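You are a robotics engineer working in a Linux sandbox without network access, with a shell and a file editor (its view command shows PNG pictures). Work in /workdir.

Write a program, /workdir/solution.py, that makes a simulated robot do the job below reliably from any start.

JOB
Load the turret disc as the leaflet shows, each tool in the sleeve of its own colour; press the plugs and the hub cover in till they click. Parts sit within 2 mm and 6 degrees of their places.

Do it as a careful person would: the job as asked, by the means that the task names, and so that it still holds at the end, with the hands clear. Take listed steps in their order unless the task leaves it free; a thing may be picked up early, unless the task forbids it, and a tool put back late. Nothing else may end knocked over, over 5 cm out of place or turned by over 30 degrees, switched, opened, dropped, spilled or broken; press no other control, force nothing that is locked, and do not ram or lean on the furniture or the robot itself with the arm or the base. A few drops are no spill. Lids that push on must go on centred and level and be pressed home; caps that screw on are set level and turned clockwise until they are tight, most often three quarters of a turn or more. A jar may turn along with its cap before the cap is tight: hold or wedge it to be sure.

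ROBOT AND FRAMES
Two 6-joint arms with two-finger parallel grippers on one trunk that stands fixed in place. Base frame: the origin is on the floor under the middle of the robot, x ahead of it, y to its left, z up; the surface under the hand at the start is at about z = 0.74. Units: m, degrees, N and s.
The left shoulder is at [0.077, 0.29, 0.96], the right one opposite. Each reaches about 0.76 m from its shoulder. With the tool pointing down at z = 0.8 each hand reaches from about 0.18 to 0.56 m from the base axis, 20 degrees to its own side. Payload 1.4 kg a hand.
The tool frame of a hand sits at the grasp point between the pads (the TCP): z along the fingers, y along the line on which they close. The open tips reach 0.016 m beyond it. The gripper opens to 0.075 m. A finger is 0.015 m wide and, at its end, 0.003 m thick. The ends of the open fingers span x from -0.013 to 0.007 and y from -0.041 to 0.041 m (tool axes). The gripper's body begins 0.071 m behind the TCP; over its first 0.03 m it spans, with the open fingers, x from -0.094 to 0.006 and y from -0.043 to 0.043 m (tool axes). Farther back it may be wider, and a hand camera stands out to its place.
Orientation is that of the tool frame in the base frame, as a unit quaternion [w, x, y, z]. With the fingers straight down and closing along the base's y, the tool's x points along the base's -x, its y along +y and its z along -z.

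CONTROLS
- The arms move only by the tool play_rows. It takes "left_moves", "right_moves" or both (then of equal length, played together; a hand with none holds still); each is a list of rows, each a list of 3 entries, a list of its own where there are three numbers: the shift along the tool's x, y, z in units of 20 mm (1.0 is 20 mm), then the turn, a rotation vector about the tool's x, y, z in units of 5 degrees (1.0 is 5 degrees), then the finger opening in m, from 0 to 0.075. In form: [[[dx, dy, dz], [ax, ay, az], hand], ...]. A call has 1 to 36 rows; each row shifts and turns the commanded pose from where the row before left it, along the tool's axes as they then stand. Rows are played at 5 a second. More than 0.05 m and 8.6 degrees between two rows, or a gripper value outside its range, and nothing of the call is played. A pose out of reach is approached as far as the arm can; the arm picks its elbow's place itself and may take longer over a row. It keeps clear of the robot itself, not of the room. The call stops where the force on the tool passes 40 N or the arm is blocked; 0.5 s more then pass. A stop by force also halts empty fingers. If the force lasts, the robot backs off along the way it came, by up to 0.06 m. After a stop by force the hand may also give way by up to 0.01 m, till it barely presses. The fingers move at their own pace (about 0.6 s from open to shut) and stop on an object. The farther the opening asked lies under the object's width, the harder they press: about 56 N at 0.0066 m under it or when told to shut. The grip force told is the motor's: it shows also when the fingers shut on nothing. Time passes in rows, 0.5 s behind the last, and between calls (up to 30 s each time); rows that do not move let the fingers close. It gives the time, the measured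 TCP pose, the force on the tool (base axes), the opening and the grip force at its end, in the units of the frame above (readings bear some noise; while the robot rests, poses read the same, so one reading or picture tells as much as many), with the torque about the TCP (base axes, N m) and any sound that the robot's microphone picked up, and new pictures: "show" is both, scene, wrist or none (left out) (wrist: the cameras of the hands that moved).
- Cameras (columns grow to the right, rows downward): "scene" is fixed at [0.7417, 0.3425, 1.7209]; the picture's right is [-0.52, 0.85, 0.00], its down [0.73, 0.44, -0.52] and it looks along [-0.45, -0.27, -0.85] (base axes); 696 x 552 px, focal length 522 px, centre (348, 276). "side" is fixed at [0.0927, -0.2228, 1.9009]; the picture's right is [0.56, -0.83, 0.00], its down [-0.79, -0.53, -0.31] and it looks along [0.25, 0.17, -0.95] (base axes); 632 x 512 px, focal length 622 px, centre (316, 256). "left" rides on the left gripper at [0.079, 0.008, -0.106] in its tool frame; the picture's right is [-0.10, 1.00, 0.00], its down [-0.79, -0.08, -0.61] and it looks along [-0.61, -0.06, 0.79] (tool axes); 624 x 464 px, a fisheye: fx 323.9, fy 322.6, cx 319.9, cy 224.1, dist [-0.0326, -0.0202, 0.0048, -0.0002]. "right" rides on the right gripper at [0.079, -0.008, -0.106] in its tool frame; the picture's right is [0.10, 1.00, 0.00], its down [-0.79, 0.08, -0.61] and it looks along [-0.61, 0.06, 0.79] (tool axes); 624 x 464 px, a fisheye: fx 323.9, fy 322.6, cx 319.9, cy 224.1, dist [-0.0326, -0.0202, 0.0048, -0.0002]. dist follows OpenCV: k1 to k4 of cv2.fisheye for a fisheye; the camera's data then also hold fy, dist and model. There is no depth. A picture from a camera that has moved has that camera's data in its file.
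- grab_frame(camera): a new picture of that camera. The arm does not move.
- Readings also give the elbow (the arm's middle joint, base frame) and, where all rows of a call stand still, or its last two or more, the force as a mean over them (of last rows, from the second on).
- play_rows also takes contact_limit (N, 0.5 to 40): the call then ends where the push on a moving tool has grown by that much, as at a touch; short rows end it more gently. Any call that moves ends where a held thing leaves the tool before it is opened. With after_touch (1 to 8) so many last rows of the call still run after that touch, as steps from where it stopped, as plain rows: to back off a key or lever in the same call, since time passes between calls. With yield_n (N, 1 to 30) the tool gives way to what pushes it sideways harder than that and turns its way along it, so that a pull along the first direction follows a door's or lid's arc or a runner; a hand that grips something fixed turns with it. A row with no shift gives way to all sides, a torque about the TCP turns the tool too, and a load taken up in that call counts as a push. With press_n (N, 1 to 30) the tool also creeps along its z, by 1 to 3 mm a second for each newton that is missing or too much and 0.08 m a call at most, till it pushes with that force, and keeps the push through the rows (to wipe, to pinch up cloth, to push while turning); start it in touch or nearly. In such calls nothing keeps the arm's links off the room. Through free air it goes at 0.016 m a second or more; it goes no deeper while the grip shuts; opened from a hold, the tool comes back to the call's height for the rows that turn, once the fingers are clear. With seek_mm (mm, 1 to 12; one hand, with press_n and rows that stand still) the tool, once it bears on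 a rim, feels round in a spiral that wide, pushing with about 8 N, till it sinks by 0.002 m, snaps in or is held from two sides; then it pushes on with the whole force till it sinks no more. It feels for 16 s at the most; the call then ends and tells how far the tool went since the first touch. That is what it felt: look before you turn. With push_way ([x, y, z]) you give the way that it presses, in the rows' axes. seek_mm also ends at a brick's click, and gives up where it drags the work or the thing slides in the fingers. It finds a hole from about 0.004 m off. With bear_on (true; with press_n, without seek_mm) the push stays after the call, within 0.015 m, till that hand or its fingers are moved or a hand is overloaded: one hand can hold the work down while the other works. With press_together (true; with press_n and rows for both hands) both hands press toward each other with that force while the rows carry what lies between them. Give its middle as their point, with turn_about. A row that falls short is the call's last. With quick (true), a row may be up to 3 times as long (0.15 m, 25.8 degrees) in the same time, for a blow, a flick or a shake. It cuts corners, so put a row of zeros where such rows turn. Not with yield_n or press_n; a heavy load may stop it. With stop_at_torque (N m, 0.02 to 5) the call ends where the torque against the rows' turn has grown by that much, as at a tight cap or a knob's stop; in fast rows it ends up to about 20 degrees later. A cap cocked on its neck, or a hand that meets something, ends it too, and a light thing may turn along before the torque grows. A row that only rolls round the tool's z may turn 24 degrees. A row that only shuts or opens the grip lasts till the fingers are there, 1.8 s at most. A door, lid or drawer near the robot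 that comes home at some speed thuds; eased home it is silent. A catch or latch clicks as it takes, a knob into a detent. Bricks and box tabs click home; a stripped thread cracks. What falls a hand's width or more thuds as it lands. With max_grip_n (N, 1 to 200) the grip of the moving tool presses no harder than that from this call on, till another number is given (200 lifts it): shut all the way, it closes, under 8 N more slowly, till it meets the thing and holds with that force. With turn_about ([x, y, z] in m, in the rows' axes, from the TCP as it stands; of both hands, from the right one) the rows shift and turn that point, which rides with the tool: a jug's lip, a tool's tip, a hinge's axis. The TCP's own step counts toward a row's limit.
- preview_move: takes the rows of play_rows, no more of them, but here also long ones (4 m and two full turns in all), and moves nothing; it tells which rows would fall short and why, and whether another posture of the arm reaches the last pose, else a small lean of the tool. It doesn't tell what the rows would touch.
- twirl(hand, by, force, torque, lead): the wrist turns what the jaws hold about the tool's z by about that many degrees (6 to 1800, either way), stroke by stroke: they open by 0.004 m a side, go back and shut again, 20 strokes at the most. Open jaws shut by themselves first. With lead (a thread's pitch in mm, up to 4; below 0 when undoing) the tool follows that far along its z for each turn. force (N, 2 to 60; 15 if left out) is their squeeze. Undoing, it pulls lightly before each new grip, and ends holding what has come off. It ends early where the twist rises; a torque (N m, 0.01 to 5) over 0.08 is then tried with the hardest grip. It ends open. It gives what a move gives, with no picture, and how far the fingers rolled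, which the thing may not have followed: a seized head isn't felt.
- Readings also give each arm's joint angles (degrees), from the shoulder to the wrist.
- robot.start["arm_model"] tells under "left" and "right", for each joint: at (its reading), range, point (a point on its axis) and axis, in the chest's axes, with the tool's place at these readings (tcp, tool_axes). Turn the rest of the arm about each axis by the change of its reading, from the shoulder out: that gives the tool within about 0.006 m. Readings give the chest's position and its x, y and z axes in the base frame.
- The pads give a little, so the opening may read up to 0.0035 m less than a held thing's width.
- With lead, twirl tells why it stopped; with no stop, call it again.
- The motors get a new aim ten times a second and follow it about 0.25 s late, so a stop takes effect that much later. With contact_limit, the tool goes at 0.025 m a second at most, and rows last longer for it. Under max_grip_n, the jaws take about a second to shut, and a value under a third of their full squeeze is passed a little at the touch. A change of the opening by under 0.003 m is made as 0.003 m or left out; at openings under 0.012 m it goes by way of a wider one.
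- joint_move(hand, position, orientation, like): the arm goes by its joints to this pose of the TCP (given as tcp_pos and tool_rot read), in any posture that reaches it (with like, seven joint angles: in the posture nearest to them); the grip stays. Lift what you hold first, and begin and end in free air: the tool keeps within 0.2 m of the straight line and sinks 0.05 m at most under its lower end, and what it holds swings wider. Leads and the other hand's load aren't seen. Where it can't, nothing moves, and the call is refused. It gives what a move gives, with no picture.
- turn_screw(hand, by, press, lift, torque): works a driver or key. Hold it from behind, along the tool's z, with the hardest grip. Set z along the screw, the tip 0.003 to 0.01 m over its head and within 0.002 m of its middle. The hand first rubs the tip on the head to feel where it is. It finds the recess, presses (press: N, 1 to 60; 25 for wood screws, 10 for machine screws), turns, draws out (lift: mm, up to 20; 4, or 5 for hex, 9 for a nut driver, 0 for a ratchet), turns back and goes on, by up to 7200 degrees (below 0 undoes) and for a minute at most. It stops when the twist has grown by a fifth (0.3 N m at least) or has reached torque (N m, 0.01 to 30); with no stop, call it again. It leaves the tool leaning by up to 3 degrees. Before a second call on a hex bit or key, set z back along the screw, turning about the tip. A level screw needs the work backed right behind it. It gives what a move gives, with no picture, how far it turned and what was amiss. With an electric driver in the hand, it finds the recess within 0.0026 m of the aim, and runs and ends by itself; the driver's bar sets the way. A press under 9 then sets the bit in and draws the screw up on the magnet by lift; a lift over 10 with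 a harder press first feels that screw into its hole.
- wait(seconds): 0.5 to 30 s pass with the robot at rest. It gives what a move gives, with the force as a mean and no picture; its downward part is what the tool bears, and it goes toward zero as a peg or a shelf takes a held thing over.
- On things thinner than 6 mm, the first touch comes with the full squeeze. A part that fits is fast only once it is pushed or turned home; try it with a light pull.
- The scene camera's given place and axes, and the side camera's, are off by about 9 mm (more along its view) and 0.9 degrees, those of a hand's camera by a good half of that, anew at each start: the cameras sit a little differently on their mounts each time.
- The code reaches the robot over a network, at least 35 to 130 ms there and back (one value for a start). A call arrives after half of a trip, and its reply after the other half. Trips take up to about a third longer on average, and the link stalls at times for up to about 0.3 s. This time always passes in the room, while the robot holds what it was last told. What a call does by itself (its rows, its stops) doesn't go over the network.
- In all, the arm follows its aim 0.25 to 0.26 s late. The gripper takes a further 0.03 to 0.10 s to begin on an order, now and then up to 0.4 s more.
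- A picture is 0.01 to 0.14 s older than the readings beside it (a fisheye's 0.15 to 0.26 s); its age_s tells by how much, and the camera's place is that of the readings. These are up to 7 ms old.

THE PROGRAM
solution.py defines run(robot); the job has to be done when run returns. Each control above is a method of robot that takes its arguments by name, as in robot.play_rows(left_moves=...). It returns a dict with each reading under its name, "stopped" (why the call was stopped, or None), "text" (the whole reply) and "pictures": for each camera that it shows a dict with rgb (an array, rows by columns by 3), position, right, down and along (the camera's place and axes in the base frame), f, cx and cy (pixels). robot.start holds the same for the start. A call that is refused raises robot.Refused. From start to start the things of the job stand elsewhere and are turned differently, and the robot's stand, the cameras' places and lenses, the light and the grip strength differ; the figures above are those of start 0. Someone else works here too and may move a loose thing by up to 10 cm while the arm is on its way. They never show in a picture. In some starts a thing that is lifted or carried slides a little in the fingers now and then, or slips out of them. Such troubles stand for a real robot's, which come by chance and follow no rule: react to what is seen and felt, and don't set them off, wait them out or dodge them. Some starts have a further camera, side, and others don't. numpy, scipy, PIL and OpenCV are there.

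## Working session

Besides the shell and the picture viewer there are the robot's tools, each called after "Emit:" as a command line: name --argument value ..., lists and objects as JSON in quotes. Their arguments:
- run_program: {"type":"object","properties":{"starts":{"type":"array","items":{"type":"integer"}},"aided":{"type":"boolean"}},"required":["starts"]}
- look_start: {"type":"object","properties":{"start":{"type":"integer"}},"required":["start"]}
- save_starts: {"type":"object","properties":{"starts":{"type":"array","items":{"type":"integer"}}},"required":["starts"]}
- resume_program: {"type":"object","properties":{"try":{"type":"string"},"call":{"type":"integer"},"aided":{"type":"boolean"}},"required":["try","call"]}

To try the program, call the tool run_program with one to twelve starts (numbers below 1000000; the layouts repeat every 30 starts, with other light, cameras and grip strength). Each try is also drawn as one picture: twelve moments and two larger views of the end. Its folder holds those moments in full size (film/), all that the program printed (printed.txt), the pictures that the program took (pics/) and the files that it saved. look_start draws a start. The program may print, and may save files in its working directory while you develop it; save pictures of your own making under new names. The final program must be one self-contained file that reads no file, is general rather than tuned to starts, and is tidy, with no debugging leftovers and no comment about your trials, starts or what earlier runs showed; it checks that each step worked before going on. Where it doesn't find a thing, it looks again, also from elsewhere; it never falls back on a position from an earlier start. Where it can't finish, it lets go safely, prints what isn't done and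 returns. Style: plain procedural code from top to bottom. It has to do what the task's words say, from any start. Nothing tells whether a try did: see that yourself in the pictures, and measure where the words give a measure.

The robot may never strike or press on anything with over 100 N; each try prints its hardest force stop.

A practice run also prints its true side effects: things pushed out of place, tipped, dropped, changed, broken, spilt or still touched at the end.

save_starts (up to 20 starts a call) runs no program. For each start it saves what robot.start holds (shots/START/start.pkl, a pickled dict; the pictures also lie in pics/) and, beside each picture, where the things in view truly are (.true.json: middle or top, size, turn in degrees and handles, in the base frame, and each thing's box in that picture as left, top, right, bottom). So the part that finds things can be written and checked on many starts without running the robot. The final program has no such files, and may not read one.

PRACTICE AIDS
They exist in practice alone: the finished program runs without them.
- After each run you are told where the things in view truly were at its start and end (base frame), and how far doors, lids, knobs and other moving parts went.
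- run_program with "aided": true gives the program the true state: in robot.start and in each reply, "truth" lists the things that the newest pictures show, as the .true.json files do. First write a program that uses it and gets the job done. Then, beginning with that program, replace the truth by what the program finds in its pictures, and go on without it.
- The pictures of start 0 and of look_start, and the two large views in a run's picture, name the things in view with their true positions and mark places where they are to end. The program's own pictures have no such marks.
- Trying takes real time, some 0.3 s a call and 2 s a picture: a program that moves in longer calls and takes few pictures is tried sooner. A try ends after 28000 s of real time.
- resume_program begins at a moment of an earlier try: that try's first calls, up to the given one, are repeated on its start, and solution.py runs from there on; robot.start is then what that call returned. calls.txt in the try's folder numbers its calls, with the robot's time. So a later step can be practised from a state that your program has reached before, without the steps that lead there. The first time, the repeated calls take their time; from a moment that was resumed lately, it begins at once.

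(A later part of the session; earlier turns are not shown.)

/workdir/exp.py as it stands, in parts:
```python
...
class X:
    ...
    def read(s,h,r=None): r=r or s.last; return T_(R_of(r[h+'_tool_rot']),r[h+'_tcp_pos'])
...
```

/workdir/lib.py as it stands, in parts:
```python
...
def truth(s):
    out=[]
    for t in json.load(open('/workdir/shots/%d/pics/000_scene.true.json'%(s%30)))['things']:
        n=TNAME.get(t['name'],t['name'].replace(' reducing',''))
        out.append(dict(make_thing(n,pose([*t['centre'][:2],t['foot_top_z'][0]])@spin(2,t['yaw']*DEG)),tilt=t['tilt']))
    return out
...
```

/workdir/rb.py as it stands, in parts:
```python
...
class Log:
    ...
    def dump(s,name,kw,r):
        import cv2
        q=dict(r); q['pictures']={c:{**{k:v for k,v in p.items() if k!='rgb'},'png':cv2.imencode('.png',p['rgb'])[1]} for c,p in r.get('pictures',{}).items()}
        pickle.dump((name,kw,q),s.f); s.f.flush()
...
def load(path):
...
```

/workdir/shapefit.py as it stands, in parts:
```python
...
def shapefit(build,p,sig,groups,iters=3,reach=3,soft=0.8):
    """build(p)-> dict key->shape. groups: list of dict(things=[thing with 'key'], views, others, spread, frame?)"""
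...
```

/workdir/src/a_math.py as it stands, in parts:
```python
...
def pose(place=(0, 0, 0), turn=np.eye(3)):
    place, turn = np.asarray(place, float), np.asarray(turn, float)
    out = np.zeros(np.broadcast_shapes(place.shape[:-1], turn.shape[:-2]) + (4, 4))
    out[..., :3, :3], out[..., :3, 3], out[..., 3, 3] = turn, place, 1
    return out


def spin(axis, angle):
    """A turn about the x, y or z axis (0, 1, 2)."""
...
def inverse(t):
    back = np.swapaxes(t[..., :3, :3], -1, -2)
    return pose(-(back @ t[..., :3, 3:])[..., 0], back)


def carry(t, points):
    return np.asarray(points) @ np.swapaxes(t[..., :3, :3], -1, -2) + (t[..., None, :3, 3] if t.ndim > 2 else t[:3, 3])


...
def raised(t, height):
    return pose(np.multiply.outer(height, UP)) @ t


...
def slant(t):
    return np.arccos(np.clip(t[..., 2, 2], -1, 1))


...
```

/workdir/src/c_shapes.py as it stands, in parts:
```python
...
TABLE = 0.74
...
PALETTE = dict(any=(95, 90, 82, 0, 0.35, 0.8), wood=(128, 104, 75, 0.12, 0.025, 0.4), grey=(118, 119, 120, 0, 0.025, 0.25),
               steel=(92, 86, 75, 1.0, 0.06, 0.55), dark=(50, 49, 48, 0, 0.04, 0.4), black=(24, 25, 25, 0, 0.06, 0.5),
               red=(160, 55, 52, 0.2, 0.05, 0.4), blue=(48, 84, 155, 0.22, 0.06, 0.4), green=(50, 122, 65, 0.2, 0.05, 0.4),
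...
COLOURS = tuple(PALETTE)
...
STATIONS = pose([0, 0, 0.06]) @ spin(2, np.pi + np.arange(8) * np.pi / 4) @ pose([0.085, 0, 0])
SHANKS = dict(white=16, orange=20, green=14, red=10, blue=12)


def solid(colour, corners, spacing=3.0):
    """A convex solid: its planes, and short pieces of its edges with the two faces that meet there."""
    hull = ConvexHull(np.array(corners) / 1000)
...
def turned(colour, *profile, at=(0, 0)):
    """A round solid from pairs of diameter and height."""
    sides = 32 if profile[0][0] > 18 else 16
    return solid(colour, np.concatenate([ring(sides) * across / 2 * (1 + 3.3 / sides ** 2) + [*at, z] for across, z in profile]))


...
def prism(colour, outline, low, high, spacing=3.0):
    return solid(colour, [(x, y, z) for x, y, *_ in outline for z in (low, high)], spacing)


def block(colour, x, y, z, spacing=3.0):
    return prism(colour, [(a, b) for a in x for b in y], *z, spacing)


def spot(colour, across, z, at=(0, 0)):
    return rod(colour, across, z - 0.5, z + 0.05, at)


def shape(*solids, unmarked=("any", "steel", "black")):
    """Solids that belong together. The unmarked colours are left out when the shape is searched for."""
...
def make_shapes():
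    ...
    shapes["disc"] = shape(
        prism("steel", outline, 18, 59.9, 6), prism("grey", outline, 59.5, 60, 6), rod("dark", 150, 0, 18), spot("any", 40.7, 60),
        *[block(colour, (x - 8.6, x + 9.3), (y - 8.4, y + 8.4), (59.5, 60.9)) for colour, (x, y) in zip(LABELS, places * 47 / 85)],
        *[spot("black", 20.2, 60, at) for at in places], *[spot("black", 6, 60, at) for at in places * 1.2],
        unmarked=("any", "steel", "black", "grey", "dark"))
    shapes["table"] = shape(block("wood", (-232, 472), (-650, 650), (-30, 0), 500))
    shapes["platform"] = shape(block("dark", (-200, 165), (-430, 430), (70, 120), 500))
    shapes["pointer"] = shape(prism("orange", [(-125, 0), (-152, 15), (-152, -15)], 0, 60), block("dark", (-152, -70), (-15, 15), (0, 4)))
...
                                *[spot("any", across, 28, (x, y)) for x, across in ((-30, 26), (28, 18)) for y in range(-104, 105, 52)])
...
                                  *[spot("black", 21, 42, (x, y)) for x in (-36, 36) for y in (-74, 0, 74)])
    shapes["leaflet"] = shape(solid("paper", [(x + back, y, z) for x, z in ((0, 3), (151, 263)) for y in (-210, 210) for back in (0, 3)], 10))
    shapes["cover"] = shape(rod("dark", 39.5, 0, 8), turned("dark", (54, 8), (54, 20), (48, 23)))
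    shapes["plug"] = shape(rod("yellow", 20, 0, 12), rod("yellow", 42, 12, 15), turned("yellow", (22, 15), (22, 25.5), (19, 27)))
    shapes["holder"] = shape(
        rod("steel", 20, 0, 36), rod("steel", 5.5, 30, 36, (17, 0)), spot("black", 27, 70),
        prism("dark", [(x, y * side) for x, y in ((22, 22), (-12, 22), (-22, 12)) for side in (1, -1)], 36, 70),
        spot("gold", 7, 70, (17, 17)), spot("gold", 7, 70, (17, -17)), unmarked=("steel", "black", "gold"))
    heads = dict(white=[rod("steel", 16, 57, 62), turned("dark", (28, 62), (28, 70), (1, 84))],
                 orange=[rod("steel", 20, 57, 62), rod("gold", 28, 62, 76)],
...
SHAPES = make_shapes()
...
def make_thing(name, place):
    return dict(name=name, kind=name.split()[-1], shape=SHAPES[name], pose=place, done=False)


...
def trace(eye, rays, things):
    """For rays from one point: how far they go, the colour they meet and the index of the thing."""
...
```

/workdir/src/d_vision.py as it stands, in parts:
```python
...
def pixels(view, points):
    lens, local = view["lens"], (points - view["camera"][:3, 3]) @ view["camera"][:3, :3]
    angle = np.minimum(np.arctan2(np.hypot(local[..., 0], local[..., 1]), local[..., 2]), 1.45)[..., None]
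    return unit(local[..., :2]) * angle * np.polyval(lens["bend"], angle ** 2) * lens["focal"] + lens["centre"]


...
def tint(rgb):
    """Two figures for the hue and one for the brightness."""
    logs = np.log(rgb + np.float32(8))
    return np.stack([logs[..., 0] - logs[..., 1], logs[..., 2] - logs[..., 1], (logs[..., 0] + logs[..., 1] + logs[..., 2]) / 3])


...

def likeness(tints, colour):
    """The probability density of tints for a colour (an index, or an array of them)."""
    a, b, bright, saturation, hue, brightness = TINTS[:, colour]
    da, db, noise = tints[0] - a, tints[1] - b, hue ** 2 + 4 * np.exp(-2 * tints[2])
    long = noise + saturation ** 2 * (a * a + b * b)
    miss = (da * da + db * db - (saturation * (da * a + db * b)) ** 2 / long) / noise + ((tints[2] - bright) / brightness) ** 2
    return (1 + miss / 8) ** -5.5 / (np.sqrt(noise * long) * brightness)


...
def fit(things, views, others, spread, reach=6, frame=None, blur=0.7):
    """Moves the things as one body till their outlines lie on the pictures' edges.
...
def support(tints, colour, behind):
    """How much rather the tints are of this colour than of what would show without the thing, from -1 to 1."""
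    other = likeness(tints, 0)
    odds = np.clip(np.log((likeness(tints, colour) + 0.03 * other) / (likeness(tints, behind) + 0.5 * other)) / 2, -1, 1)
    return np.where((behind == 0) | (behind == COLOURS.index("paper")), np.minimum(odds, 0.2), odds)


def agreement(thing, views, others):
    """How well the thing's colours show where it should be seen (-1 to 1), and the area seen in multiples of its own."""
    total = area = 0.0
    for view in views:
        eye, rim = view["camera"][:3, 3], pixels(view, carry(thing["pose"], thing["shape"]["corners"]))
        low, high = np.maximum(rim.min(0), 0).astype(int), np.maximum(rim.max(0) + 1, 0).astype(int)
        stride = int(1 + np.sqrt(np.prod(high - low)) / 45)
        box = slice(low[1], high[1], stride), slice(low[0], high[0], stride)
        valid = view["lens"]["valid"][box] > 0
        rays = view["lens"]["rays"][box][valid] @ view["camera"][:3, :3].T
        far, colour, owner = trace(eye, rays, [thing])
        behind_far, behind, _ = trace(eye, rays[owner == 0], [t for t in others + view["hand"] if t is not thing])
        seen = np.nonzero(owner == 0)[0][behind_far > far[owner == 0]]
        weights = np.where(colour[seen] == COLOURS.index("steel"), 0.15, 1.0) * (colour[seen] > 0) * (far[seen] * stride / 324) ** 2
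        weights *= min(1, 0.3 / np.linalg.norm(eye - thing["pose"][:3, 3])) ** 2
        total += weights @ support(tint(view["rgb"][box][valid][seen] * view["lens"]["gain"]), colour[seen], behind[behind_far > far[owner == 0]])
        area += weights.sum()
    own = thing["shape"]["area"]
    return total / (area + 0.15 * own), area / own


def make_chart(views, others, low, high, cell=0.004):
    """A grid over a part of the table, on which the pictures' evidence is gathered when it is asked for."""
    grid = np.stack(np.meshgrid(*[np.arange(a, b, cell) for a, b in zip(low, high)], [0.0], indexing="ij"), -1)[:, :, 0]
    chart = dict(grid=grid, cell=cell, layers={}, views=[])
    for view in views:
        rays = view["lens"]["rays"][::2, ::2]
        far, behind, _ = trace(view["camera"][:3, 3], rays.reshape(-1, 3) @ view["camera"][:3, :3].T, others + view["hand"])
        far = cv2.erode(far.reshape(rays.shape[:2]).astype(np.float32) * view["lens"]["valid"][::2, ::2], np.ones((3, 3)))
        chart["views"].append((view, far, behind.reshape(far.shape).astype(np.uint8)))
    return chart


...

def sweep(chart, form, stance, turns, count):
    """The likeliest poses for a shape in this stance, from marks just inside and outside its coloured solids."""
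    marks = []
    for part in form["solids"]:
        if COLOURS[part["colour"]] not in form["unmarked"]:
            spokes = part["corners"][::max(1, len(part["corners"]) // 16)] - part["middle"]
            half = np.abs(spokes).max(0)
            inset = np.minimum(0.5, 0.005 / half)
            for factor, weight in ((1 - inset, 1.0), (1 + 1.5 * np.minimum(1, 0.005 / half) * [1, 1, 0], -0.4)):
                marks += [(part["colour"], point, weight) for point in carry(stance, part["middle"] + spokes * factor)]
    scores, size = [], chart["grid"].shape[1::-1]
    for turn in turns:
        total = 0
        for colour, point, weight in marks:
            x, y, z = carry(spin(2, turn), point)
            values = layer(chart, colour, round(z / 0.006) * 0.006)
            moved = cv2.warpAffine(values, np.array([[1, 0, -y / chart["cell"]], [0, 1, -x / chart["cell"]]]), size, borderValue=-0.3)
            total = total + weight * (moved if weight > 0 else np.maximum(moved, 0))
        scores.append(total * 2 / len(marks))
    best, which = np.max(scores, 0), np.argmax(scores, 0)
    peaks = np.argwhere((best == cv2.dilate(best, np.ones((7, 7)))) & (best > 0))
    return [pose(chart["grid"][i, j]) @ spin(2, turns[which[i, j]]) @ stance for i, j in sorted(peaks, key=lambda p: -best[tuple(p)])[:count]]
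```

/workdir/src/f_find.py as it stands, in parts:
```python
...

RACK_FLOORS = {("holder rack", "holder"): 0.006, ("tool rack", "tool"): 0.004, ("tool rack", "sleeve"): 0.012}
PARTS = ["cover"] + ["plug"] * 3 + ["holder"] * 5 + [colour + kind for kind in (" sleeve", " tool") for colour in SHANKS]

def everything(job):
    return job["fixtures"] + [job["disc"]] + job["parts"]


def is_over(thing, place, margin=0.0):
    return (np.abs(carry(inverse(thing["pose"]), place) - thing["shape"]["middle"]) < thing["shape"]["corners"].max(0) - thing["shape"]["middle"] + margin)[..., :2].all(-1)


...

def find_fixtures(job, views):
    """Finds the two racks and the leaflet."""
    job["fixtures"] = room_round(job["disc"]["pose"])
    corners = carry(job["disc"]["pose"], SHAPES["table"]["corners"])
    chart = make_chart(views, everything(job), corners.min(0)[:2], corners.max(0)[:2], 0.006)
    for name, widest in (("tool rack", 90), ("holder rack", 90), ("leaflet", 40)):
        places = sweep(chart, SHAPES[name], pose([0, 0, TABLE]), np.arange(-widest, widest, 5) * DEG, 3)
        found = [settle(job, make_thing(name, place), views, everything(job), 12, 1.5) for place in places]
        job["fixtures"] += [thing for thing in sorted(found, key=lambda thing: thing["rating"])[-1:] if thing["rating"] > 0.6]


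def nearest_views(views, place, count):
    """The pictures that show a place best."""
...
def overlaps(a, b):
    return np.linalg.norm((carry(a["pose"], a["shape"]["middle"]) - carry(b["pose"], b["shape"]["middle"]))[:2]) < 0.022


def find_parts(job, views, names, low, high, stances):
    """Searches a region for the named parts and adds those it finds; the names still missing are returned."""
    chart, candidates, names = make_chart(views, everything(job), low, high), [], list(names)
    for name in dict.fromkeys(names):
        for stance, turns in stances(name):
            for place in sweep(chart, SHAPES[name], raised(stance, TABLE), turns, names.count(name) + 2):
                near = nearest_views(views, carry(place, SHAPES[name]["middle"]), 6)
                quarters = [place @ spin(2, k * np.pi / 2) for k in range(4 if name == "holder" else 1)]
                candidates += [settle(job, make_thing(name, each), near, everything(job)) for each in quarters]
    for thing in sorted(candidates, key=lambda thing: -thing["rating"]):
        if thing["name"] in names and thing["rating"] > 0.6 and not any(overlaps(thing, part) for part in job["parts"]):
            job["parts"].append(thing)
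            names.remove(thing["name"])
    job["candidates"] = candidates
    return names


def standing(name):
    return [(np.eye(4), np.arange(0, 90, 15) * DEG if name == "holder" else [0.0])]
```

```bash
cd /workdir && python - <<'E'
p='src/c_shapes.py'; s=open(p).read()
a=s.index('    shapes["tool rack"] ='); b=s.index('    shapes["leaflet"] =')
s=s[:a]+'''    shapes["tool rack"] = shape(block("rack", (-56, 56), (-131, 131), (0, 28), 8),
                                *[spot("any", across, 28, at[:2]) for kind, across in (("sleeve", 26), ("tool", 18)) for at in SOCKETS[kind][1]])
    shapes["holder rack"] = shape(block("rack", (-67.7, 67.7), (-107.7, 107.7), (0, 42), 8),
                                  *[spot("black", 21, 42, at[:2]) for at in SOCKETS["holder"][1]])
'''+s[b:]
s=s.replace('''SHANKS = dict(white=16, orange=20, green=14, red=10, blue=12)
''','''SHANKS = dict(white=16, orange=20, green=14, red=10, blue=12)
SOCKETS = dict(holder=("holder rack", [(x, y, 6) for x in (-36.3, 36.3) for y in (-74.5, 0, 74.5)]),
               sleeve=("tool rack", [(-29, y, 12) for y in range(-110, 110, 54)]),
               tool=("tool rack", [(31, y, 4) for y in range(-110, 110, 54)]))
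''')
s=s.replace('steel=(92, 86, 75, 1.0, 0.06, 0.55)','steel=(92, 90, 79, 1.0, 0.09, 0.55)')
open(p,'w').write(s)
p='src/d_vision.py'; s=open(p).read()
a=s.index('def agreement('); b=s.index('def make_chart(')
s=s[:a]+'''def agreement(thing, views, others):
    """How well each of the thing's colours shows where it should be seen (-1 to 1), and the area seen in multiples of its own."""
    totals, areas = np.zeros((2, len(COLOURS)))
    for view in views:
        eye, rim = view["camera"][:3, 3], pixels(view, carry(thing["pose"], thing["shape"]["corners"]))
        low, high = np.maximum(rim.min(0), 0).astype(int), np.maximum(rim.max(0) + 1, 0).astype(int)
        stride = int(1 + np.sqrt(np.prod(high - low)) / 50)
        box = slice(low[1], high[1], stride), slice(low[0], high[0], stride)
        valid = view["lens"]["valid"][box] > 0
        rays = view["lens"]["rays"][box][valid] @ view["camera"][:3, :3].T
        far, colour, owner = trace(eye, rays, [thing])
        behind_far, behind, _ = trace(eye, rays[owner == 0], [t for t in others + view["hand"] if t is not thing])
        in_front = behind_far > far[owner == 0]
        seen = np.nonzero(owner == 0)[0][in_front]
        weights = (np.minimum(far[seen], 0.3) * stride / view["lens"]["focal"][0]) ** 2
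        votes = support(tint(view["rgb"][box][valid][seen] * view["lens"]["gain"]), colour[seen], behind[in_front])
        totals += np.bincount(colour[seen], weights * votes, len(COLOURS))
        areas += np.bincount(colour[seen], weights, len(COLOURS))
    weights = areas ** 0.35 * TELLING
    return weights @ (totals / (areas + 1e-5)) / (weights.sum() + 0.1 * thing["shape"]["area"] ** 0.35), areas.sum() / thing["shape"]["area"]


'''+s[b:]
s=s.replace('''

def likeness(tints, colour):''','''TELLING = np.array([dict(any=0, black=0.3, steel=0.3).get(colour, 1.0) for colour in COLOURS])


def likeness(tints, colour):''')
open(p,'w').write(s)
p='src/f_find.py'; s=open(p).read()
s=s.replace('''RACK_FLOORS = {("holder rack", "holder"): 0.006, ("tool rack", "tool"): 0.004, ("tool rack", "sleeve"): 0.012}
''','')
a=s.index('def is_over('); b=s.index('def find_fixtures(')
s=s[:a]+'''def is_over(thing, place):
    corners, local = thing["shape"]["corners"], carry(inverse(thing["pose"]), place)
    return ((local > corners.min(0)) & (local < corners.max(0)))[..., :2].all(-1)


def sockets(job, kind):
    """The poses in which parts of this kind stand in their rack."""
    name, places = SOCKETS.get(kind, ("", []))
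    return [rack["pose"] @ pose(np.array(at) / 1000) @ spin(2, np.pi) for rack in job["fixtures"] if rack["name"] == name for at in places]


def settle(thing, views, others, reach=10, blur=1.2):
    """Slides and turns a thing on its support till it suits the pictures, and rates it."""
    turn = 0.15 if thing["kind"] in ("holder", "rack", "leaflet") or slant(thing["pose"]) > 0.2 else 1e-4
    result = fit([thing], views, others, [0.01, 0.01, 1e-4, 1e-4, 1e-4, turn], reach, pose(carry(thing["pose"], thing["shape"]["middle"])), blur)
    colours, area = agreement(thing, views, others)
    thing.update(rating=colours + result["share"] * result["amount"] / (result["amount"] + 8), seen=area, colours=colours, share=result["share"])
    return thing


'''+s[b:]
s=s.replace('settle(job, make_thing(name, place), views','settle(make_thing(name, place), views')
a=s.index('def find_parts('); b=s.index('def standing(')
s=s[:a]+'''def is_free_table(job, place):
    table, *rest = job["fixtures"]
    return is_over(table, place) and not any(is_over(thing, place) for thing in rest if thing["name"] != "platform") and (
        np.linalg.norm((place - job["disc"]["pose"][:3, 3])[:2]) > 0.11)


def find_parts(job, views, names, low, high, stances):
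    """Searches a region for the named parts and adds those it finds; the names still missing are returned."""
    chart, candidates, names = make_chart(views, everything(job), low, high), [], list(names)
    for name in dict.fromkeys(names):
        places = [place for stance, turns in stances(name) for place in sweep(chart, SHAPES[name], raised(stance, TABLE), turns)
                  if is_free_table(job, place[:3, 3])][:names.count(name) + 2]
        places = [place @ spin(2, k * np.pi / 2) for place in places for k in range(4 if name == "holder" else 1)]
        for place in places + [p for p in sockets(job, name.split()[-1]) if (p[:2, 3] > low).all() and (p[:2, 3] < high).all()]:
            thing, near = make_thing(name, place), nearest_views(views, carry(place, SHAPES[name]["middle"]), 6)
            if agreement(thing, near, everything(job))[0] > -0.25:
                candidates.append(settle(thing, near, everything(job)))
    for thing in sorted(candidates, key=lambda thing: -thing["rating"]):
        if thing["name"] in names and thing["rating"] > 0.7 and not any(overlaps(thing, part) for part in job["parts"]):
            job["parts"].append(thing)
            names.remove(thing["name"])
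    job["candidates"] = candidates
    return names


'''+s[b:]
open(p,'w').write(s)
p='src/d_vision.py'; s=open(p).read()
s=s.replace("def sweep(chart, form, stance, turns, count):","def sweep(chart, form, stance, turns, count=30):")
open(p,'w').write(s)
E
export OMP_NUM_THREADS=1 OPENBLAS_NUM_THREADS=1; (python t12.py 0 2 8 | cut -c1-150 > v/a.txt) & python t12.py 7 14 17 | cut -c1-150| grep -E "missing|tool|holder"; wait; cat v/a.txt | grep -E "missing|tool|holder|white|cover"
```

```text
7 missing ['blue sleeve', 'red tool'] [('tool rack', np.float64(1.47)), ('holder rack', np.float64(1.34)), ('leaflet', np.float64(1.16))] 3.0 13.5 s
  orange tool    [ 0.374 -0.417] r 1.31 (c 0.62 s 0.72 a 5.3) alt 0.00/0.00 err [-0.1  1.5  0.1]
  holder         [0.459 0.117] r 1.24 (c 0.48 s 0.77 a 4.4) alt 0.09/0.00 err [ 0.7  2.1 -0. ] yaw -0.5
  holder         [0.609 0.282] r 1.11 (c 0.38 s 0.75 a 2.7) alt 0.09/1.03 err [1.1 1.7 0.1] yaw -0.5
  white tool     [ 0.627 -0.349] r 1.09 (c 0.41 s 0.70 a 3.3) alt 0.72/0.00 err [2.6 1.  0.1]
  holder         [0.289 0.33 ] r 1.07 (c 0.37 s 0.72 a 3.6) alt 0.09/0.88 err [0.8 2.1 0.1] yaw -0.5
  holder         [0.318 0.01 ] r 1.07 (c 0.35 s 0.73 a 4.1) alt 0.09/0.86 err [-0.7  2.1  0.2] yaw -0.2
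  green tool     [ 0.49  -0.453] r 1.03 (c 0.39 s 0.68 a 16.4) alt 0.35/0.00 err [0.5 1.2 0.3]
  blue tool      [ 0.49  -0.344] r 1.02 (c 0.37 s 0.67 a 1.7) alt 0.00/0.00 err [-0.1  1.6  0.3]
  holder         [0.596 0.167] r 1.02 (c 0.30 s 0.74 a 3.7) alt 0.09/0.91 err [0.8 1.5 0. ] yaw -0.1
14 missing ['red tool'] [('tool rack', np.float64(1.48)), ('holder rack', np.float64(1.24)), ('leaflet', np.float64(1.24))] 3.2 15.4 s
  orange tool    [ 0.621 -0.314] r 1.35 (c 0.64 s 0.74 a 3.5) alt 0.00/0.00 err [-12.1 -13.   -0. ]
  holder         [0.373 0.283] r 1.24 (c 0.49 s 0.77 a 3.7) alt 0.28/0.00 err [-0.4 -7.1  0.2] yaw -1.6
  blue tool      [ 0.437 -0.201] r 1.23 (c 0.51 s 0.74 a 2.1) alt 0.00/0.00 err [-9.9 -8.3  0. ]
  holder         [0.445 0.285] r 1.21 (c 0.47 s 0.75 a 4.0) alt 0.28/0.00 err [-0.  -9.3  0.1] yaw -1.5
  white tool     [ 0.441 -0.076] r 1.17 (c 0.54 s 0.67 a 4.8) alt 0.86/0.00 err [-8.1 -7.8  0.1]
  holder         [0.279 0.309] r 1.12 (c 0.42 s 0.72 a 3.2) alt 0.28/0.93 err [ 0.2 -5.9  0.1] yaw -2.1
  holder         [0.539 0.297] r 1.08 (c 0.35 s 0.74 a 3.3) alt 0.28/0.94 err [  0.6 -10.9   0. ] yaw -1.1
  holder         [0.262 0.225] r 1.08 (c 0.37 s 0.72 a 4.1) alt 0.28/0.89 err [-2.4 -4.6  0.2] yaw -1.2
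  green tool     [ 0.438 -0.31 ] r 1.05 (c 0.36 s 0.72 a 13.3) alt 0.41/0.00 err [-12.8  -8.6  -0. ]
17 missing [] [('tool rack', np.float64(1.52)), ('holder rack', np.float64(1.51)), ('leaflet', np.float64(1.24))] 3.3 14.2 s
  orange tool    [ 0.56  -0.402] r 1.45 (c 0.70 s 0.77 a 5.7) alt 0.00/0.00 err [-6.9 -5.4 -0.1]
  blue tool      [ 0.468 -0.466] r 1.23 (c 0.50 s 0.76 a 2.2) alt 0.00/0.00 err [-8.  -5.3  0.2]
  green tool     [ 0.461 -0.575] r 1.19 (c 0.48 s 0.74 a 14.6) alt 0.47/0.00 err [-8.5 -5.9  0.2]
  white tool     [ 0.447 -0.347] r 1.17 (c 0.52 s 0.68 a 4.5) alt 0.74/0.00 err [-7.3 -4.1  0.1]
  holder         [0.28  0.196] r 1.01 (c 0.31 s 0.72 a 4.0) alt 0.55/0.85 err [-4.3 -2.   0.5] yaw -0.3
  holder         [0.318 0.073] r 0.98 (c 0.26 s 0.73 a 4.6) alt 0.55/0.75 err [-5.5 -2.6  0.5] yaw -1.0
  holder         [0.397 0.255] r 0.96 (c 0.25 s 0.73 a 3.1) alt 0.55/0.77 err [-3.  -2.9  0.3] yaw -1.5
  holder         [0.645 0.137] r 0.87 (c 0.14 s 0.75 a 3.1) alt 0.55/0.79 err [-3.2 -6.   0.1] yaw -0.1
  holder         [0.732 0.006] r 0.81 (c 0.51 s 0.36 a 0.8) alt 0.55/0.79 err [  83.7 -137.3   -0. ] yaw 130.8
  red tool       [ 0.459 -0.63 ] r 0.76 (c 0.08 s 0.74 a 7.7) alt 0.41/0.00 err [-8.2 -6.6  0.1]
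0 missing ['red tool'] [('tool rack', np.float64(1.47)), ('holder rack', np.float64(1.5)), ('leaflet', np.float64(1.24))] 3.0 13.6 s
  cover          [ 0.293 -0.178] r 1.61 (c 0.79 s 0.85 a 3.3) alt 0.59/0.25 
  orange tool    [ 0.421 -0.186] r 1.45 (c 0.74 s 0.74 a 5.7) alt 0.00/0.00 err [ 5.1 -3.3  0. ]
  white sleeve   [ 0.218 -0.254] r 1.21 (c 0.47 s 0.78 a 5.3) alt 0.21/0.00 err [ 4.1 -3.1  0. ]
  holder         [0.211 0.376] r 1.19 (c 0.46 s 0.75 a 2.0) alt 0.25/1.10 err [ 5.3 -2.2  0.1] yaw -0.9
  holder         [0.244 0.277] r 1.18 (c 0.44 s 0.76 a 3.4) alt 0.25/1.03 err [ 4.7 -3.1  0.2] yaw -0.0
  holder         [0.227 0.145] r 1.16 (c 0.43 s 0.75 a 3.8) alt 0.25/0.99 err [ 5.2 -2.6  0.3] yaw -0.4
  blue tool      [ 0.446 -0.3  ] r 1.12 (c 0.43 s 0.71 a 1.9) alt 0.00/0.00 err [ 5.7 -3.8  0.2]
  holder         [0.308 0.084] r 1.09 (c 0.38 s 0.72 a 4.5) alt 0.25/0.87 err [ 5.3 -2.7  0.3] yaw -0.1
  green tool     [ 0.446 -0.407] r 1.04 (c 0.38 s 0.69 a 16.2) alt 0.55/0.00 err [ 5.8 -3.5  0.2]
  white tool     [ 0.535 -0.089] r 1.02 (c 0.37 s 0.68 a 4.6) alt 0.80/0.00 err [ 5.9 -3.8  0.2]
  holder         [0.531 0.223] r 0.86 (c 0.31 s 0.57 a 3.8) alt 0.25/0.84 err [ 5.5 -4.2 -0. ] yaw 99.7
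2 missing [] [('tool rack', np.float64(1.53)), ('holder rack', np.float64(1.35)), ('leaflet', np.float64(1.19))] 3.2 15.5 s
  cover          [ 0.294 -0.383] r 1.53 (c 0.71 s 0.84 a 2.9) alt 0.66/0.71 
  orange tool    [ 0.552 -0.317] r 1.35 (c 0.64 s 0.74 a 5.5) alt 0.00/0.00 err [-15.   -5.3   0.2]
  white tool     [ 0.53  -0.123] r 1.25 (c 0.55 s 0.73 a 3.9) alt 0.76/0.47 err [-14.1  -4.4   0.1]
  holder         [0.254 0.204] r 1.22 (c 0.47 s 0.77 a 4.1) alt 0.27/1.00 err [-11.7  -1.6   0.2] yaw -0.1
  holder         [0.493 0.116] r 1.21 (c 0.44 s 0.79 a 4.2) alt 0.27/0.00 err [-12.2  -4.5  -0.1] yaw -0.2
  white sleeve   [ 0.399 -0.547] r 1.18 (c 0.46 s 0.75 a 5.9) alt 0.71/0.00 err [-16.9  -5.5   0.1]
  holder         [0.337 0.128] r 1.17 (c 0.42 s 0.76 a 4.3) alt 0.27/0.96 err [-12.1  -3.2   0.2] yaw -0.7
  green tool     [ 0.474 -0.408] r 1.14 (c 0.43 s 0.74 a 15.9) alt 0.42/0.00 err [-15.9  -4.4   0.4]
  blue tool      [ 0.474 -0.301] r 1.13 (c 0.42 s 0.74 a 1.9) alt 0.00/0.00 err [-15.6  -5.    0.3]
  holder         [0.517 0.38 ] r 1.12 (c 0.36 s 0.77 a 3.7) alt 0.27/0.95 err [-9.5 -5.4  0.1] yaw -1.3
  holder         [0.335 0.214] r 1.11 (c 0.38 s 0.74 a 3.8) alt 0.27/0.93 err [-11.8  -3.3   0.1] yaw -0.3
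  red tool       [ 0.474 -0.463] r 0.70 (c 0.02 s 0.73 a 10.3) alt 0.47/0.00 err [-16.2  -5.2   0.3]
8 missing ['red tool'] [('tool rack', np.float64(1.52)), ('holder rack', np.float64(1.38)), ('leaflet', np.float64(0.97))] 3.4 16.0 s
  cover          [ 0.214 -0.18 ] r 1.58 (c 0.75 s 0.85 a 3.1) alt 0.86/0.00 
  white sleeve   [ 0.521 -0.191] r 1.42 (c 0.68 s 0.77 a 7.2) alt 0.68/0.00 err [ 1.  -8.7 -0. ]
  orange tool    [ 0.205 -0.014] r 1.27 (c 0.60 s 0.70 a 6.2) alt 0.00/0.00 err [ 1.9 -3.4  0.1]
  holder         [0.428 0.214] r 1.25 (c 0.46 s 0.81 a 3.4) alt 0.30/0.00 err [ 7.2 -6.6  0.2] yaw -1.5
  holder         [0.529 0.228] r 1.18 (c 0.43 s 0.76 a 3.7) alt 0.30/1.04 err [ 8.2 -8.7  0.1] yaw -1.1
  holder         [0.47  0.462] r 1.15 (c 0.39 s 0.78 a 4.2) alt 0.30/0.98 err [12.8 -6.1  0.3] yaw -1.4
  blue tool      [ 0.43  -0.186] r 1.14 (c 0.43 s 0.73 a 2.2) alt 0.00/0.00 err [ 1.4 -7.2  0.2]
  holder         [0.599 0.308] r 1.13 (c 0.39 s 0.76 a 3.0) alt 0.30/1.00 err [10.6 -9.3  0.1] yaw -2.2
  holder         [0.295 0.47 ] r 1.10 (c 0.37 s 0.75 a 3.3) alt 0.30/0.90 err [12.5 -2.8  0.1] yaw -2.4
  white tool     [0.499 0.15 ] r 1.01 (c 0.36 s 0.67 a 4.7) alt 0.87/0.00 err [ 7.5 -8.5  0.1]
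  green tool     [ 0.428 -0.294] r 1.01 (c 0.33 s 0.72 a 14.6) alt 0.50/0.00 err [-0.1 -7.3  0.1]
```

```bash
cd /workdir && cat >> lib.py <<'E'
def aligned_truth(job,s):
    T=truth(s); A=[];B=[]
    for p in job['parts']:
        c=[t for t in T if t['name']==p['name']]
        if c:
            t=min(c,key=lambda t:np.linalg.norm(t['pose'][:2,3]-p['pose'][:2,3]))
            if np.linalg.norm(t['pose'][:2,3]-p['pose'][:2,3])<0.03: A.append(t['pose'][:2,3]);B.append(p['pose'][:2,3])
    A=np.array(A);B=np.array(B); a=(A-A.mean(0))@[1,1j]; b=(B-B.mean(0))@[1,1j]; th=np.angle((b*a.conj()).sum())
    M=pose([*B.mean(0),0])@spin(2,th)@pose([*-A.mean(0),0])
    return [dict(t,pose=M@t['pose']) for t in T]
E
cat > t15.py <<'E'
from shapefit import *
G=[]
for s in (0,2,7,8,14,17):
    job=pickle.load(open('v/job%d.pkl'%s,'rb')); T=[t for t in aligned_truth(job,s) if t['tilt']<5 and t['kind']!='plug']+[p for p in job['parts'] if p['name'] in('plug','cover')]
    W=job['fixtures']+[job['disc']]
    for t in T:
        G.append(dict(things=[dict(t,key=t['name'])],views=nearest_views(job['views'],t['pose'][:3,3]+[0,0,0.04],4),others=W+[u for u in T if u is not t],spread=[0.003,0.003,1e-4,1e-4,1e-4,0.02 if t['name']=='holder' else 1e-4],reach=5))
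def build(p):
    g=type('P',(),p); S={}
    S["cover"] = shape(rod("dark", 39.5, 0, g.c0), turned("dark", (g.cd, g.c0), (g.cd, g.c1), (g.cd2, g.c2)))
    S["plug"] = shape(rod("yellow", 20, 0, g.p0), rod("yellow", g.pd, g.p0, g.p1), turned("yellow", (g.pk, g.p1), (g.pk, g.p2-1.5), (g.pk-3, g.p2)))
    S["holder"] = shape(rod("steel", 20, 0, g.h0), rod("steel", 5.5, 30, g.h0, (17, 0)), spot("black", g.hb, g.h1),
        prism("dark", [(x, y * side) for x, y in ((g.hw, g.hw), (g.hc-g.hw, g.hw), (-g.hw, g.hw-g.hc)) for side in (1, -1)], g.h0, g.h1),
        spot("gold", g.gd, g.h1, (g.gx, g.gy)), spot("gold", g.gd, g.h1, (g.gx, -g.gy)))
    heads = dict(white=[rod("steel", 16, g.b1, g.w0), turned("dark", (g.wd0, g.w0), (g.wd, g.w1), (1, g.w2))],
                 orange=[rod("steel", 20, g.b1, g.o0), turned("gold", (g.od, g.o0), (g.od,g.o1-1.5),(g.od-3,g.o1))],
                 green=[rod("steel", 14, g.b1, 65), rod("steel", g.gr, 65, g.g1)],
                 red=[turned("steel", (10, g.b1), (10, g.r0), (1, g.r1))],
                 blue=[rod("steel", 12, g.b1, g.t0), turned("gold", (g.td, g.t0), (g.td, g.t1-4), (1, g.t1))])
    for colour, shank in SHANKS.items():
        S[colour + " sleeve"] = shape(rod("steel", g.sd, 0, g.s0), rod(colour, g.sc, g.s0, g.s1), spot("any", shank + g.sb, g.s1))
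        S[colour + " tool"] = shape(rod("steel", shank, 0, g.b0), rod(colour, shank + g.bd, g.b0, g.b1), *heads[colour])
    return S
p=dict(c0=8,c1=20,c2=23,cd=54,cd2=48,p0=12,p1=15,p2=27,pd=42,pk=22,h0=36,h1=70,hb=27,hw=22,hc=10,gd=7,gx=17,gy=17,b0=43,b1=57,bd=0.4,w0=62,w1=70,w2=84,wd0=27,wd=28,o0=62,o1=76,od=28,gr=15,g1=100,r0=80,r1=85,t0=61,td=12,t1=108,sd=25,s0=26,s1=36,sc=32,sb=1)
p=shapefit(build,p,{},G,4)
pickle.dump(G,open('v/G.pkl','wb'))
E
time python t15.py; cat > t16.py <<'E'
from lib import *
G=pickle.load(open('v/G.pkl','rb')); D={}
for g in G:
    t=g['things'][0]
    for v in g['views']:
        rim=pixels(v,carry(t['pose'],t['shape']['corners'])); lo,hi=np.maximum(rim.min(0)-2,0).astype(int),np.maximum(rim.max(0)+3,0).astype(int)
        box=slice(lo[1],hi[1]),slice(lo[0],hi[0]); R=v['lens']['rays'][box]
        if R.size<30: continue
        far,col,own=trace(v['camera'][:3,3],R.reshape(-1,3)@v['camera'][:3,:3].T,[t]+g['others']+v['hand']); col=np.where(own==0,col,99).reshape(R.shape[:2])
        for c in np.unique(col[col<99]):
            m=cv2.erode(((col==c)&(v['lens']['valid'][box]>0)).astype(np.uint8),np.ones((3,3)),borderValue=0)>0
            D.setdefault((t['name'],c),[]).append(v['rgb'][box][m]*v['lens']['gain'])
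for (n,c),x in sorted(D.items(),key=lambda kv:kv[0][1]):
    x=np.concatenate(x)
    if c and len(x): T=tint(x); print('%-14s %-7s'%(n,COLOURS[c]),len(x),np.median(x,0).round(),'tint',np.median(T,1),'sd',T.std(1),'model',TINTS[:3,c],'sup wood %.2f rack %.2f'%(support(T,c,1).mean(),support(T,c,COLOURS.index('rack')).mean()))
E
python t16.py
```

```text
rms 0.686 share 0.706 c0=9.69 c1=19.84 c2=20.85 cd=53.91 cd2=52.54 p0=13.99 p1=15.03 p2=27.11 pd=41.64 pk=23.16 h0=37.39 h1=70.84 hb=26.01 hw=21.78 hc=9.41 gd=6.23 gx=17.00 gy=16.66 b0=44.56 b1=58.51 bd=-0.05 w0=63.43 w1=70.59 w2=85.12 wd0=25.79 wd=27.64 o0=62.61 o1=76.48 od=27.32 gr=14.27 g1=99.57 r0=79.98 r1=85.79 t0=62.35 td=11.03 t1=108.41 sd=23.78 s0=27.51 s1=36.49 sc=31.54 sb=0.12
rms 0.588 share 0.736 
rms 0.582 share 0.739 
rms 0.586 share 0.739 c0=9.84(0.30) c1=19.91(0.21) c2=22.03(1.15) cd=53.86(0.10) cd2=53.29(0.24) p0=14.65(0.15) p1=14.88(0.10) p2=24.30(0.58) pd=41.64(0.06) pk=29.12(0.88) h0=37.61(0.09) h1=70.97(0.05) hb=25.74(0.06) hw=21.74(0.02) hc=9.22(0.07) gd=6.05(0.05) gx=16.93(0.04) gy=16.53(0.04) b0=45.11(0.11) b1=59.36(0.12) bd=-0.16(0.09) w0=65.22(0.38) w1=70.41(0.18) w2=85.81(0.34) wd0=25.14(0.44) wd=27.74(0.13) o0=62.82(0.22) o1=76.81(0.18) od=26.98(0.14) gr=13.92(0.14) g1=99.35(0.25) r0=78.78(0.45) r1=86.47(0.53) t0=62.18(0.22) td=10.68(0.09) t1=108.14(0.21) sd=23.12(0.15) s0=27.99(0.15) s1=36.61(0.10) sc=31.47(0.06) sb=0.03(0.10)
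holder         steel   4291 [73. 62. 49.] tint [ 0.148 -0.193  4.227] sd [0.029 0.052 0.193] model [ 0.02  -0.119  4.552] sup wood -0.25 rack 0.91
red sleeve     steel   1466 [91. 76. 63.] tint [ 0.146 -0.17   4.43 ] sd [0.072 0.049 0.196] model [ 0.02  -0.119  4.552] sup wood -0.02 rack 0.85
red tool       steel   3731 [88. 93. 80.] tint [-0.058 -0.135  4.552] sd [0.11  0.056 0.226] model [ 0.02  -0.119  4.552] sup wood 0.73 rack 0.55
blue sleeve    steel   869 [71. 63. 54.] tint [ 0.129 -0.143  4.25 ] sd [0.047 0.089 0.142] model [ 0.02  -0.119  4.552] sup wood 0.18 rack 0.93
blue tool      steel   1411 [65. 81. 70.] tint [-0.2   -0.134  4.382] sd [0.044 0.061 0.132] model [ 0.02  -0.119  4.552] sup wood 0.28 rack -0.26
green sleeve   steel   1459 [87. 77. 63.] tint [ 0.126 -0.184  4.409] sd [0.092 0.053 0.118] model [ 0.02  -0.119  4.552] sup wood 0.09 rack 0.90
green tool     steel   10267 [79. 91. 79.] tint [-0.121 -0.134  4.508] sd [0.089 0.065 0.263] model [ 0.02  -0.119  4.552] sup wood 0.73 rack 0.47
white sleeve   steel   1612 [86. 74. 61.] tint [ 0.137 -0.172  4.401] sd [0.027 0.051 0.164] model [ 0.02  -0.119  4.552] sup wood -0.03 rack 0.95
white tool     steel   3621 [86. 74. 61.] tint [ 0.131 -0.173  4.396] sd [0.031 0.053 0.182] model [ 0.02  -0.119  4.552] sup wood 0.03 rack 0.96
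orange sleeve  steel   2036 [85. 72. 59.] tint [ 0.139 -0.175  4.37 ] sd [0.071 0.052 0.145] model [ 0.02  -0.119  4.552] sup wood -0.02 rack 0.87
orange tool    steel   5131 [95. 82. 69.] tint [ 0.133 -0.164  4.492] sd [0.043 0.059 0.184] model [ 0.02  -0.119  4.552] sup wood 0.09 rack 0.91
holder         dark    153891 [50. 48. 47.] tint [ 0.022 -0.024  4.034] sd [0.091 0.097 0.263] model [ 0.017 -0.018  4.043] sup wood 0.63 rack 0.72
white tool     dark    9550 [47. 46. 45.] tint [0.011 0.004 3.986] sd [0.053 0.074 0.294] model [ 0.017 -0.018  4.043] sup wood 0.86 rack 0.90
cover          dark    38213 [55. 56. 58.] tint [-0.011  0.023  4.167] sd [0.038 0.049 0.183] model [ 0.017 -0.018  4.043] sup wood 0.96 rack 0.98
holder         black   39830 [17. 17. 18.] tint [-0.005  0.055  3.222] sd [0.062 0.062 0.426] model [-0.031  0.     3.486] sup wood 1.00 rack 1.00
red sleeve     red     9776 [164.  60.  56.] tint [ 0.923 -0.066  4.513] sd [0.084 0.059 0.186] model [ 0.981 -0.049  4.454] sup wood 0.98 rack 0.98
red tool       red     704 [107.  37.  29.] tint [ 0.929 -0.212  4.064] sd [0.181 0.054 0.147] model [ 0.981 -0.049  4.454] sup wood 0.67 rack 0.67
blue sleeve    blue    7906 [ 59.  91. 159.] tint [-0.39   0.517  4.631] sd [0.07  0.038 0.159] model [-0.496  0.572  4.547] sup wood 0.99 rack 0.99
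blue tool      blue    902 [ 31.  63. 107.] tint [-0.589  0.495  4.232] sd [0.091 0.094 0.146] model [-0.496  0.572  4.547] sup wood 0.96 rack 0.96
green sleeve   green   8031 [ 58. 127.  72.] tint [-0.693 -0.521  4.489] sd [0.097 0.062 0.169] model [-0.807 -0.577  4.406] sup wood 0.97 rack 0.90
green tool     green   1023 [32. 86. 44.] tint [-0.864 -0.6    4.061] sd [0.108 0.062 0.127] model [-0.807 -0.577  4.406] sup wood 1.00 rack 0.97
white sleeve   white   7517 [192. 190. 185.] tint [ 0.01  -0.03   5.283] sd [0.018 0.023 0.183] model [ 0.006 -0.029  5.157] sup wood 0.98 rack 0.99
white tool     white   1046 [130. 127. 117.] tint [ 0.024 -0.064  4.887] sd [0.018 0.031 0.195] model [ 0.006 -0.029  5.157] sup wood 0.92 rack 0.93
orange sleeve  orange  4446 [184.  98.  45.] tint [ 0.606 -0.718  4.637] sd [0.058 0.2   0.279] model [ 0.589 -0.803  4.493] sup wood 0.98 rack 0.98
orange tool    orange  1239 [142.  69.  17.] tint [ 0.685 -1.072  4.191] sd [0.058 0.187 0.237] model [ 0.589 -0.803  4.493] sup wood 0.99 rack 0.99
plug           yellow  48290 [157. 128.  35.] tint [ 0.191 -1.162  4.585] sd [0.03  0.312 0.261] model [ 0.188 -1.322  4.528] sup wood 1.00 rack 1.00
holder         gold    1540 [142. 113.  56.] tint [ 0.201 -0.641  4.652] sd [0.045 0.105 0.211] model [ 0.227 -0.859  4.56 ] sup wood 0.94 rack 0.97
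blue tool      gold    6298 [98. 82. 22.] tint [ 0.175 -1.075  4.189] sd [0.073 0.254 0.32 ] model [ 0.227 -0.859  4.56 ] sup wood 0.93 rack 0.94
orange tool    gold    9330 [152. 119.  50.] tint [ 0.226 -0.784  4.661] sd [0.061 0.159 0.303] model [ 0.227 -0.859  4.56 ] sup wood 0.98 rack 0.98
real	0m21.164s
user	0m34.031s
sys	0m0.366s
```

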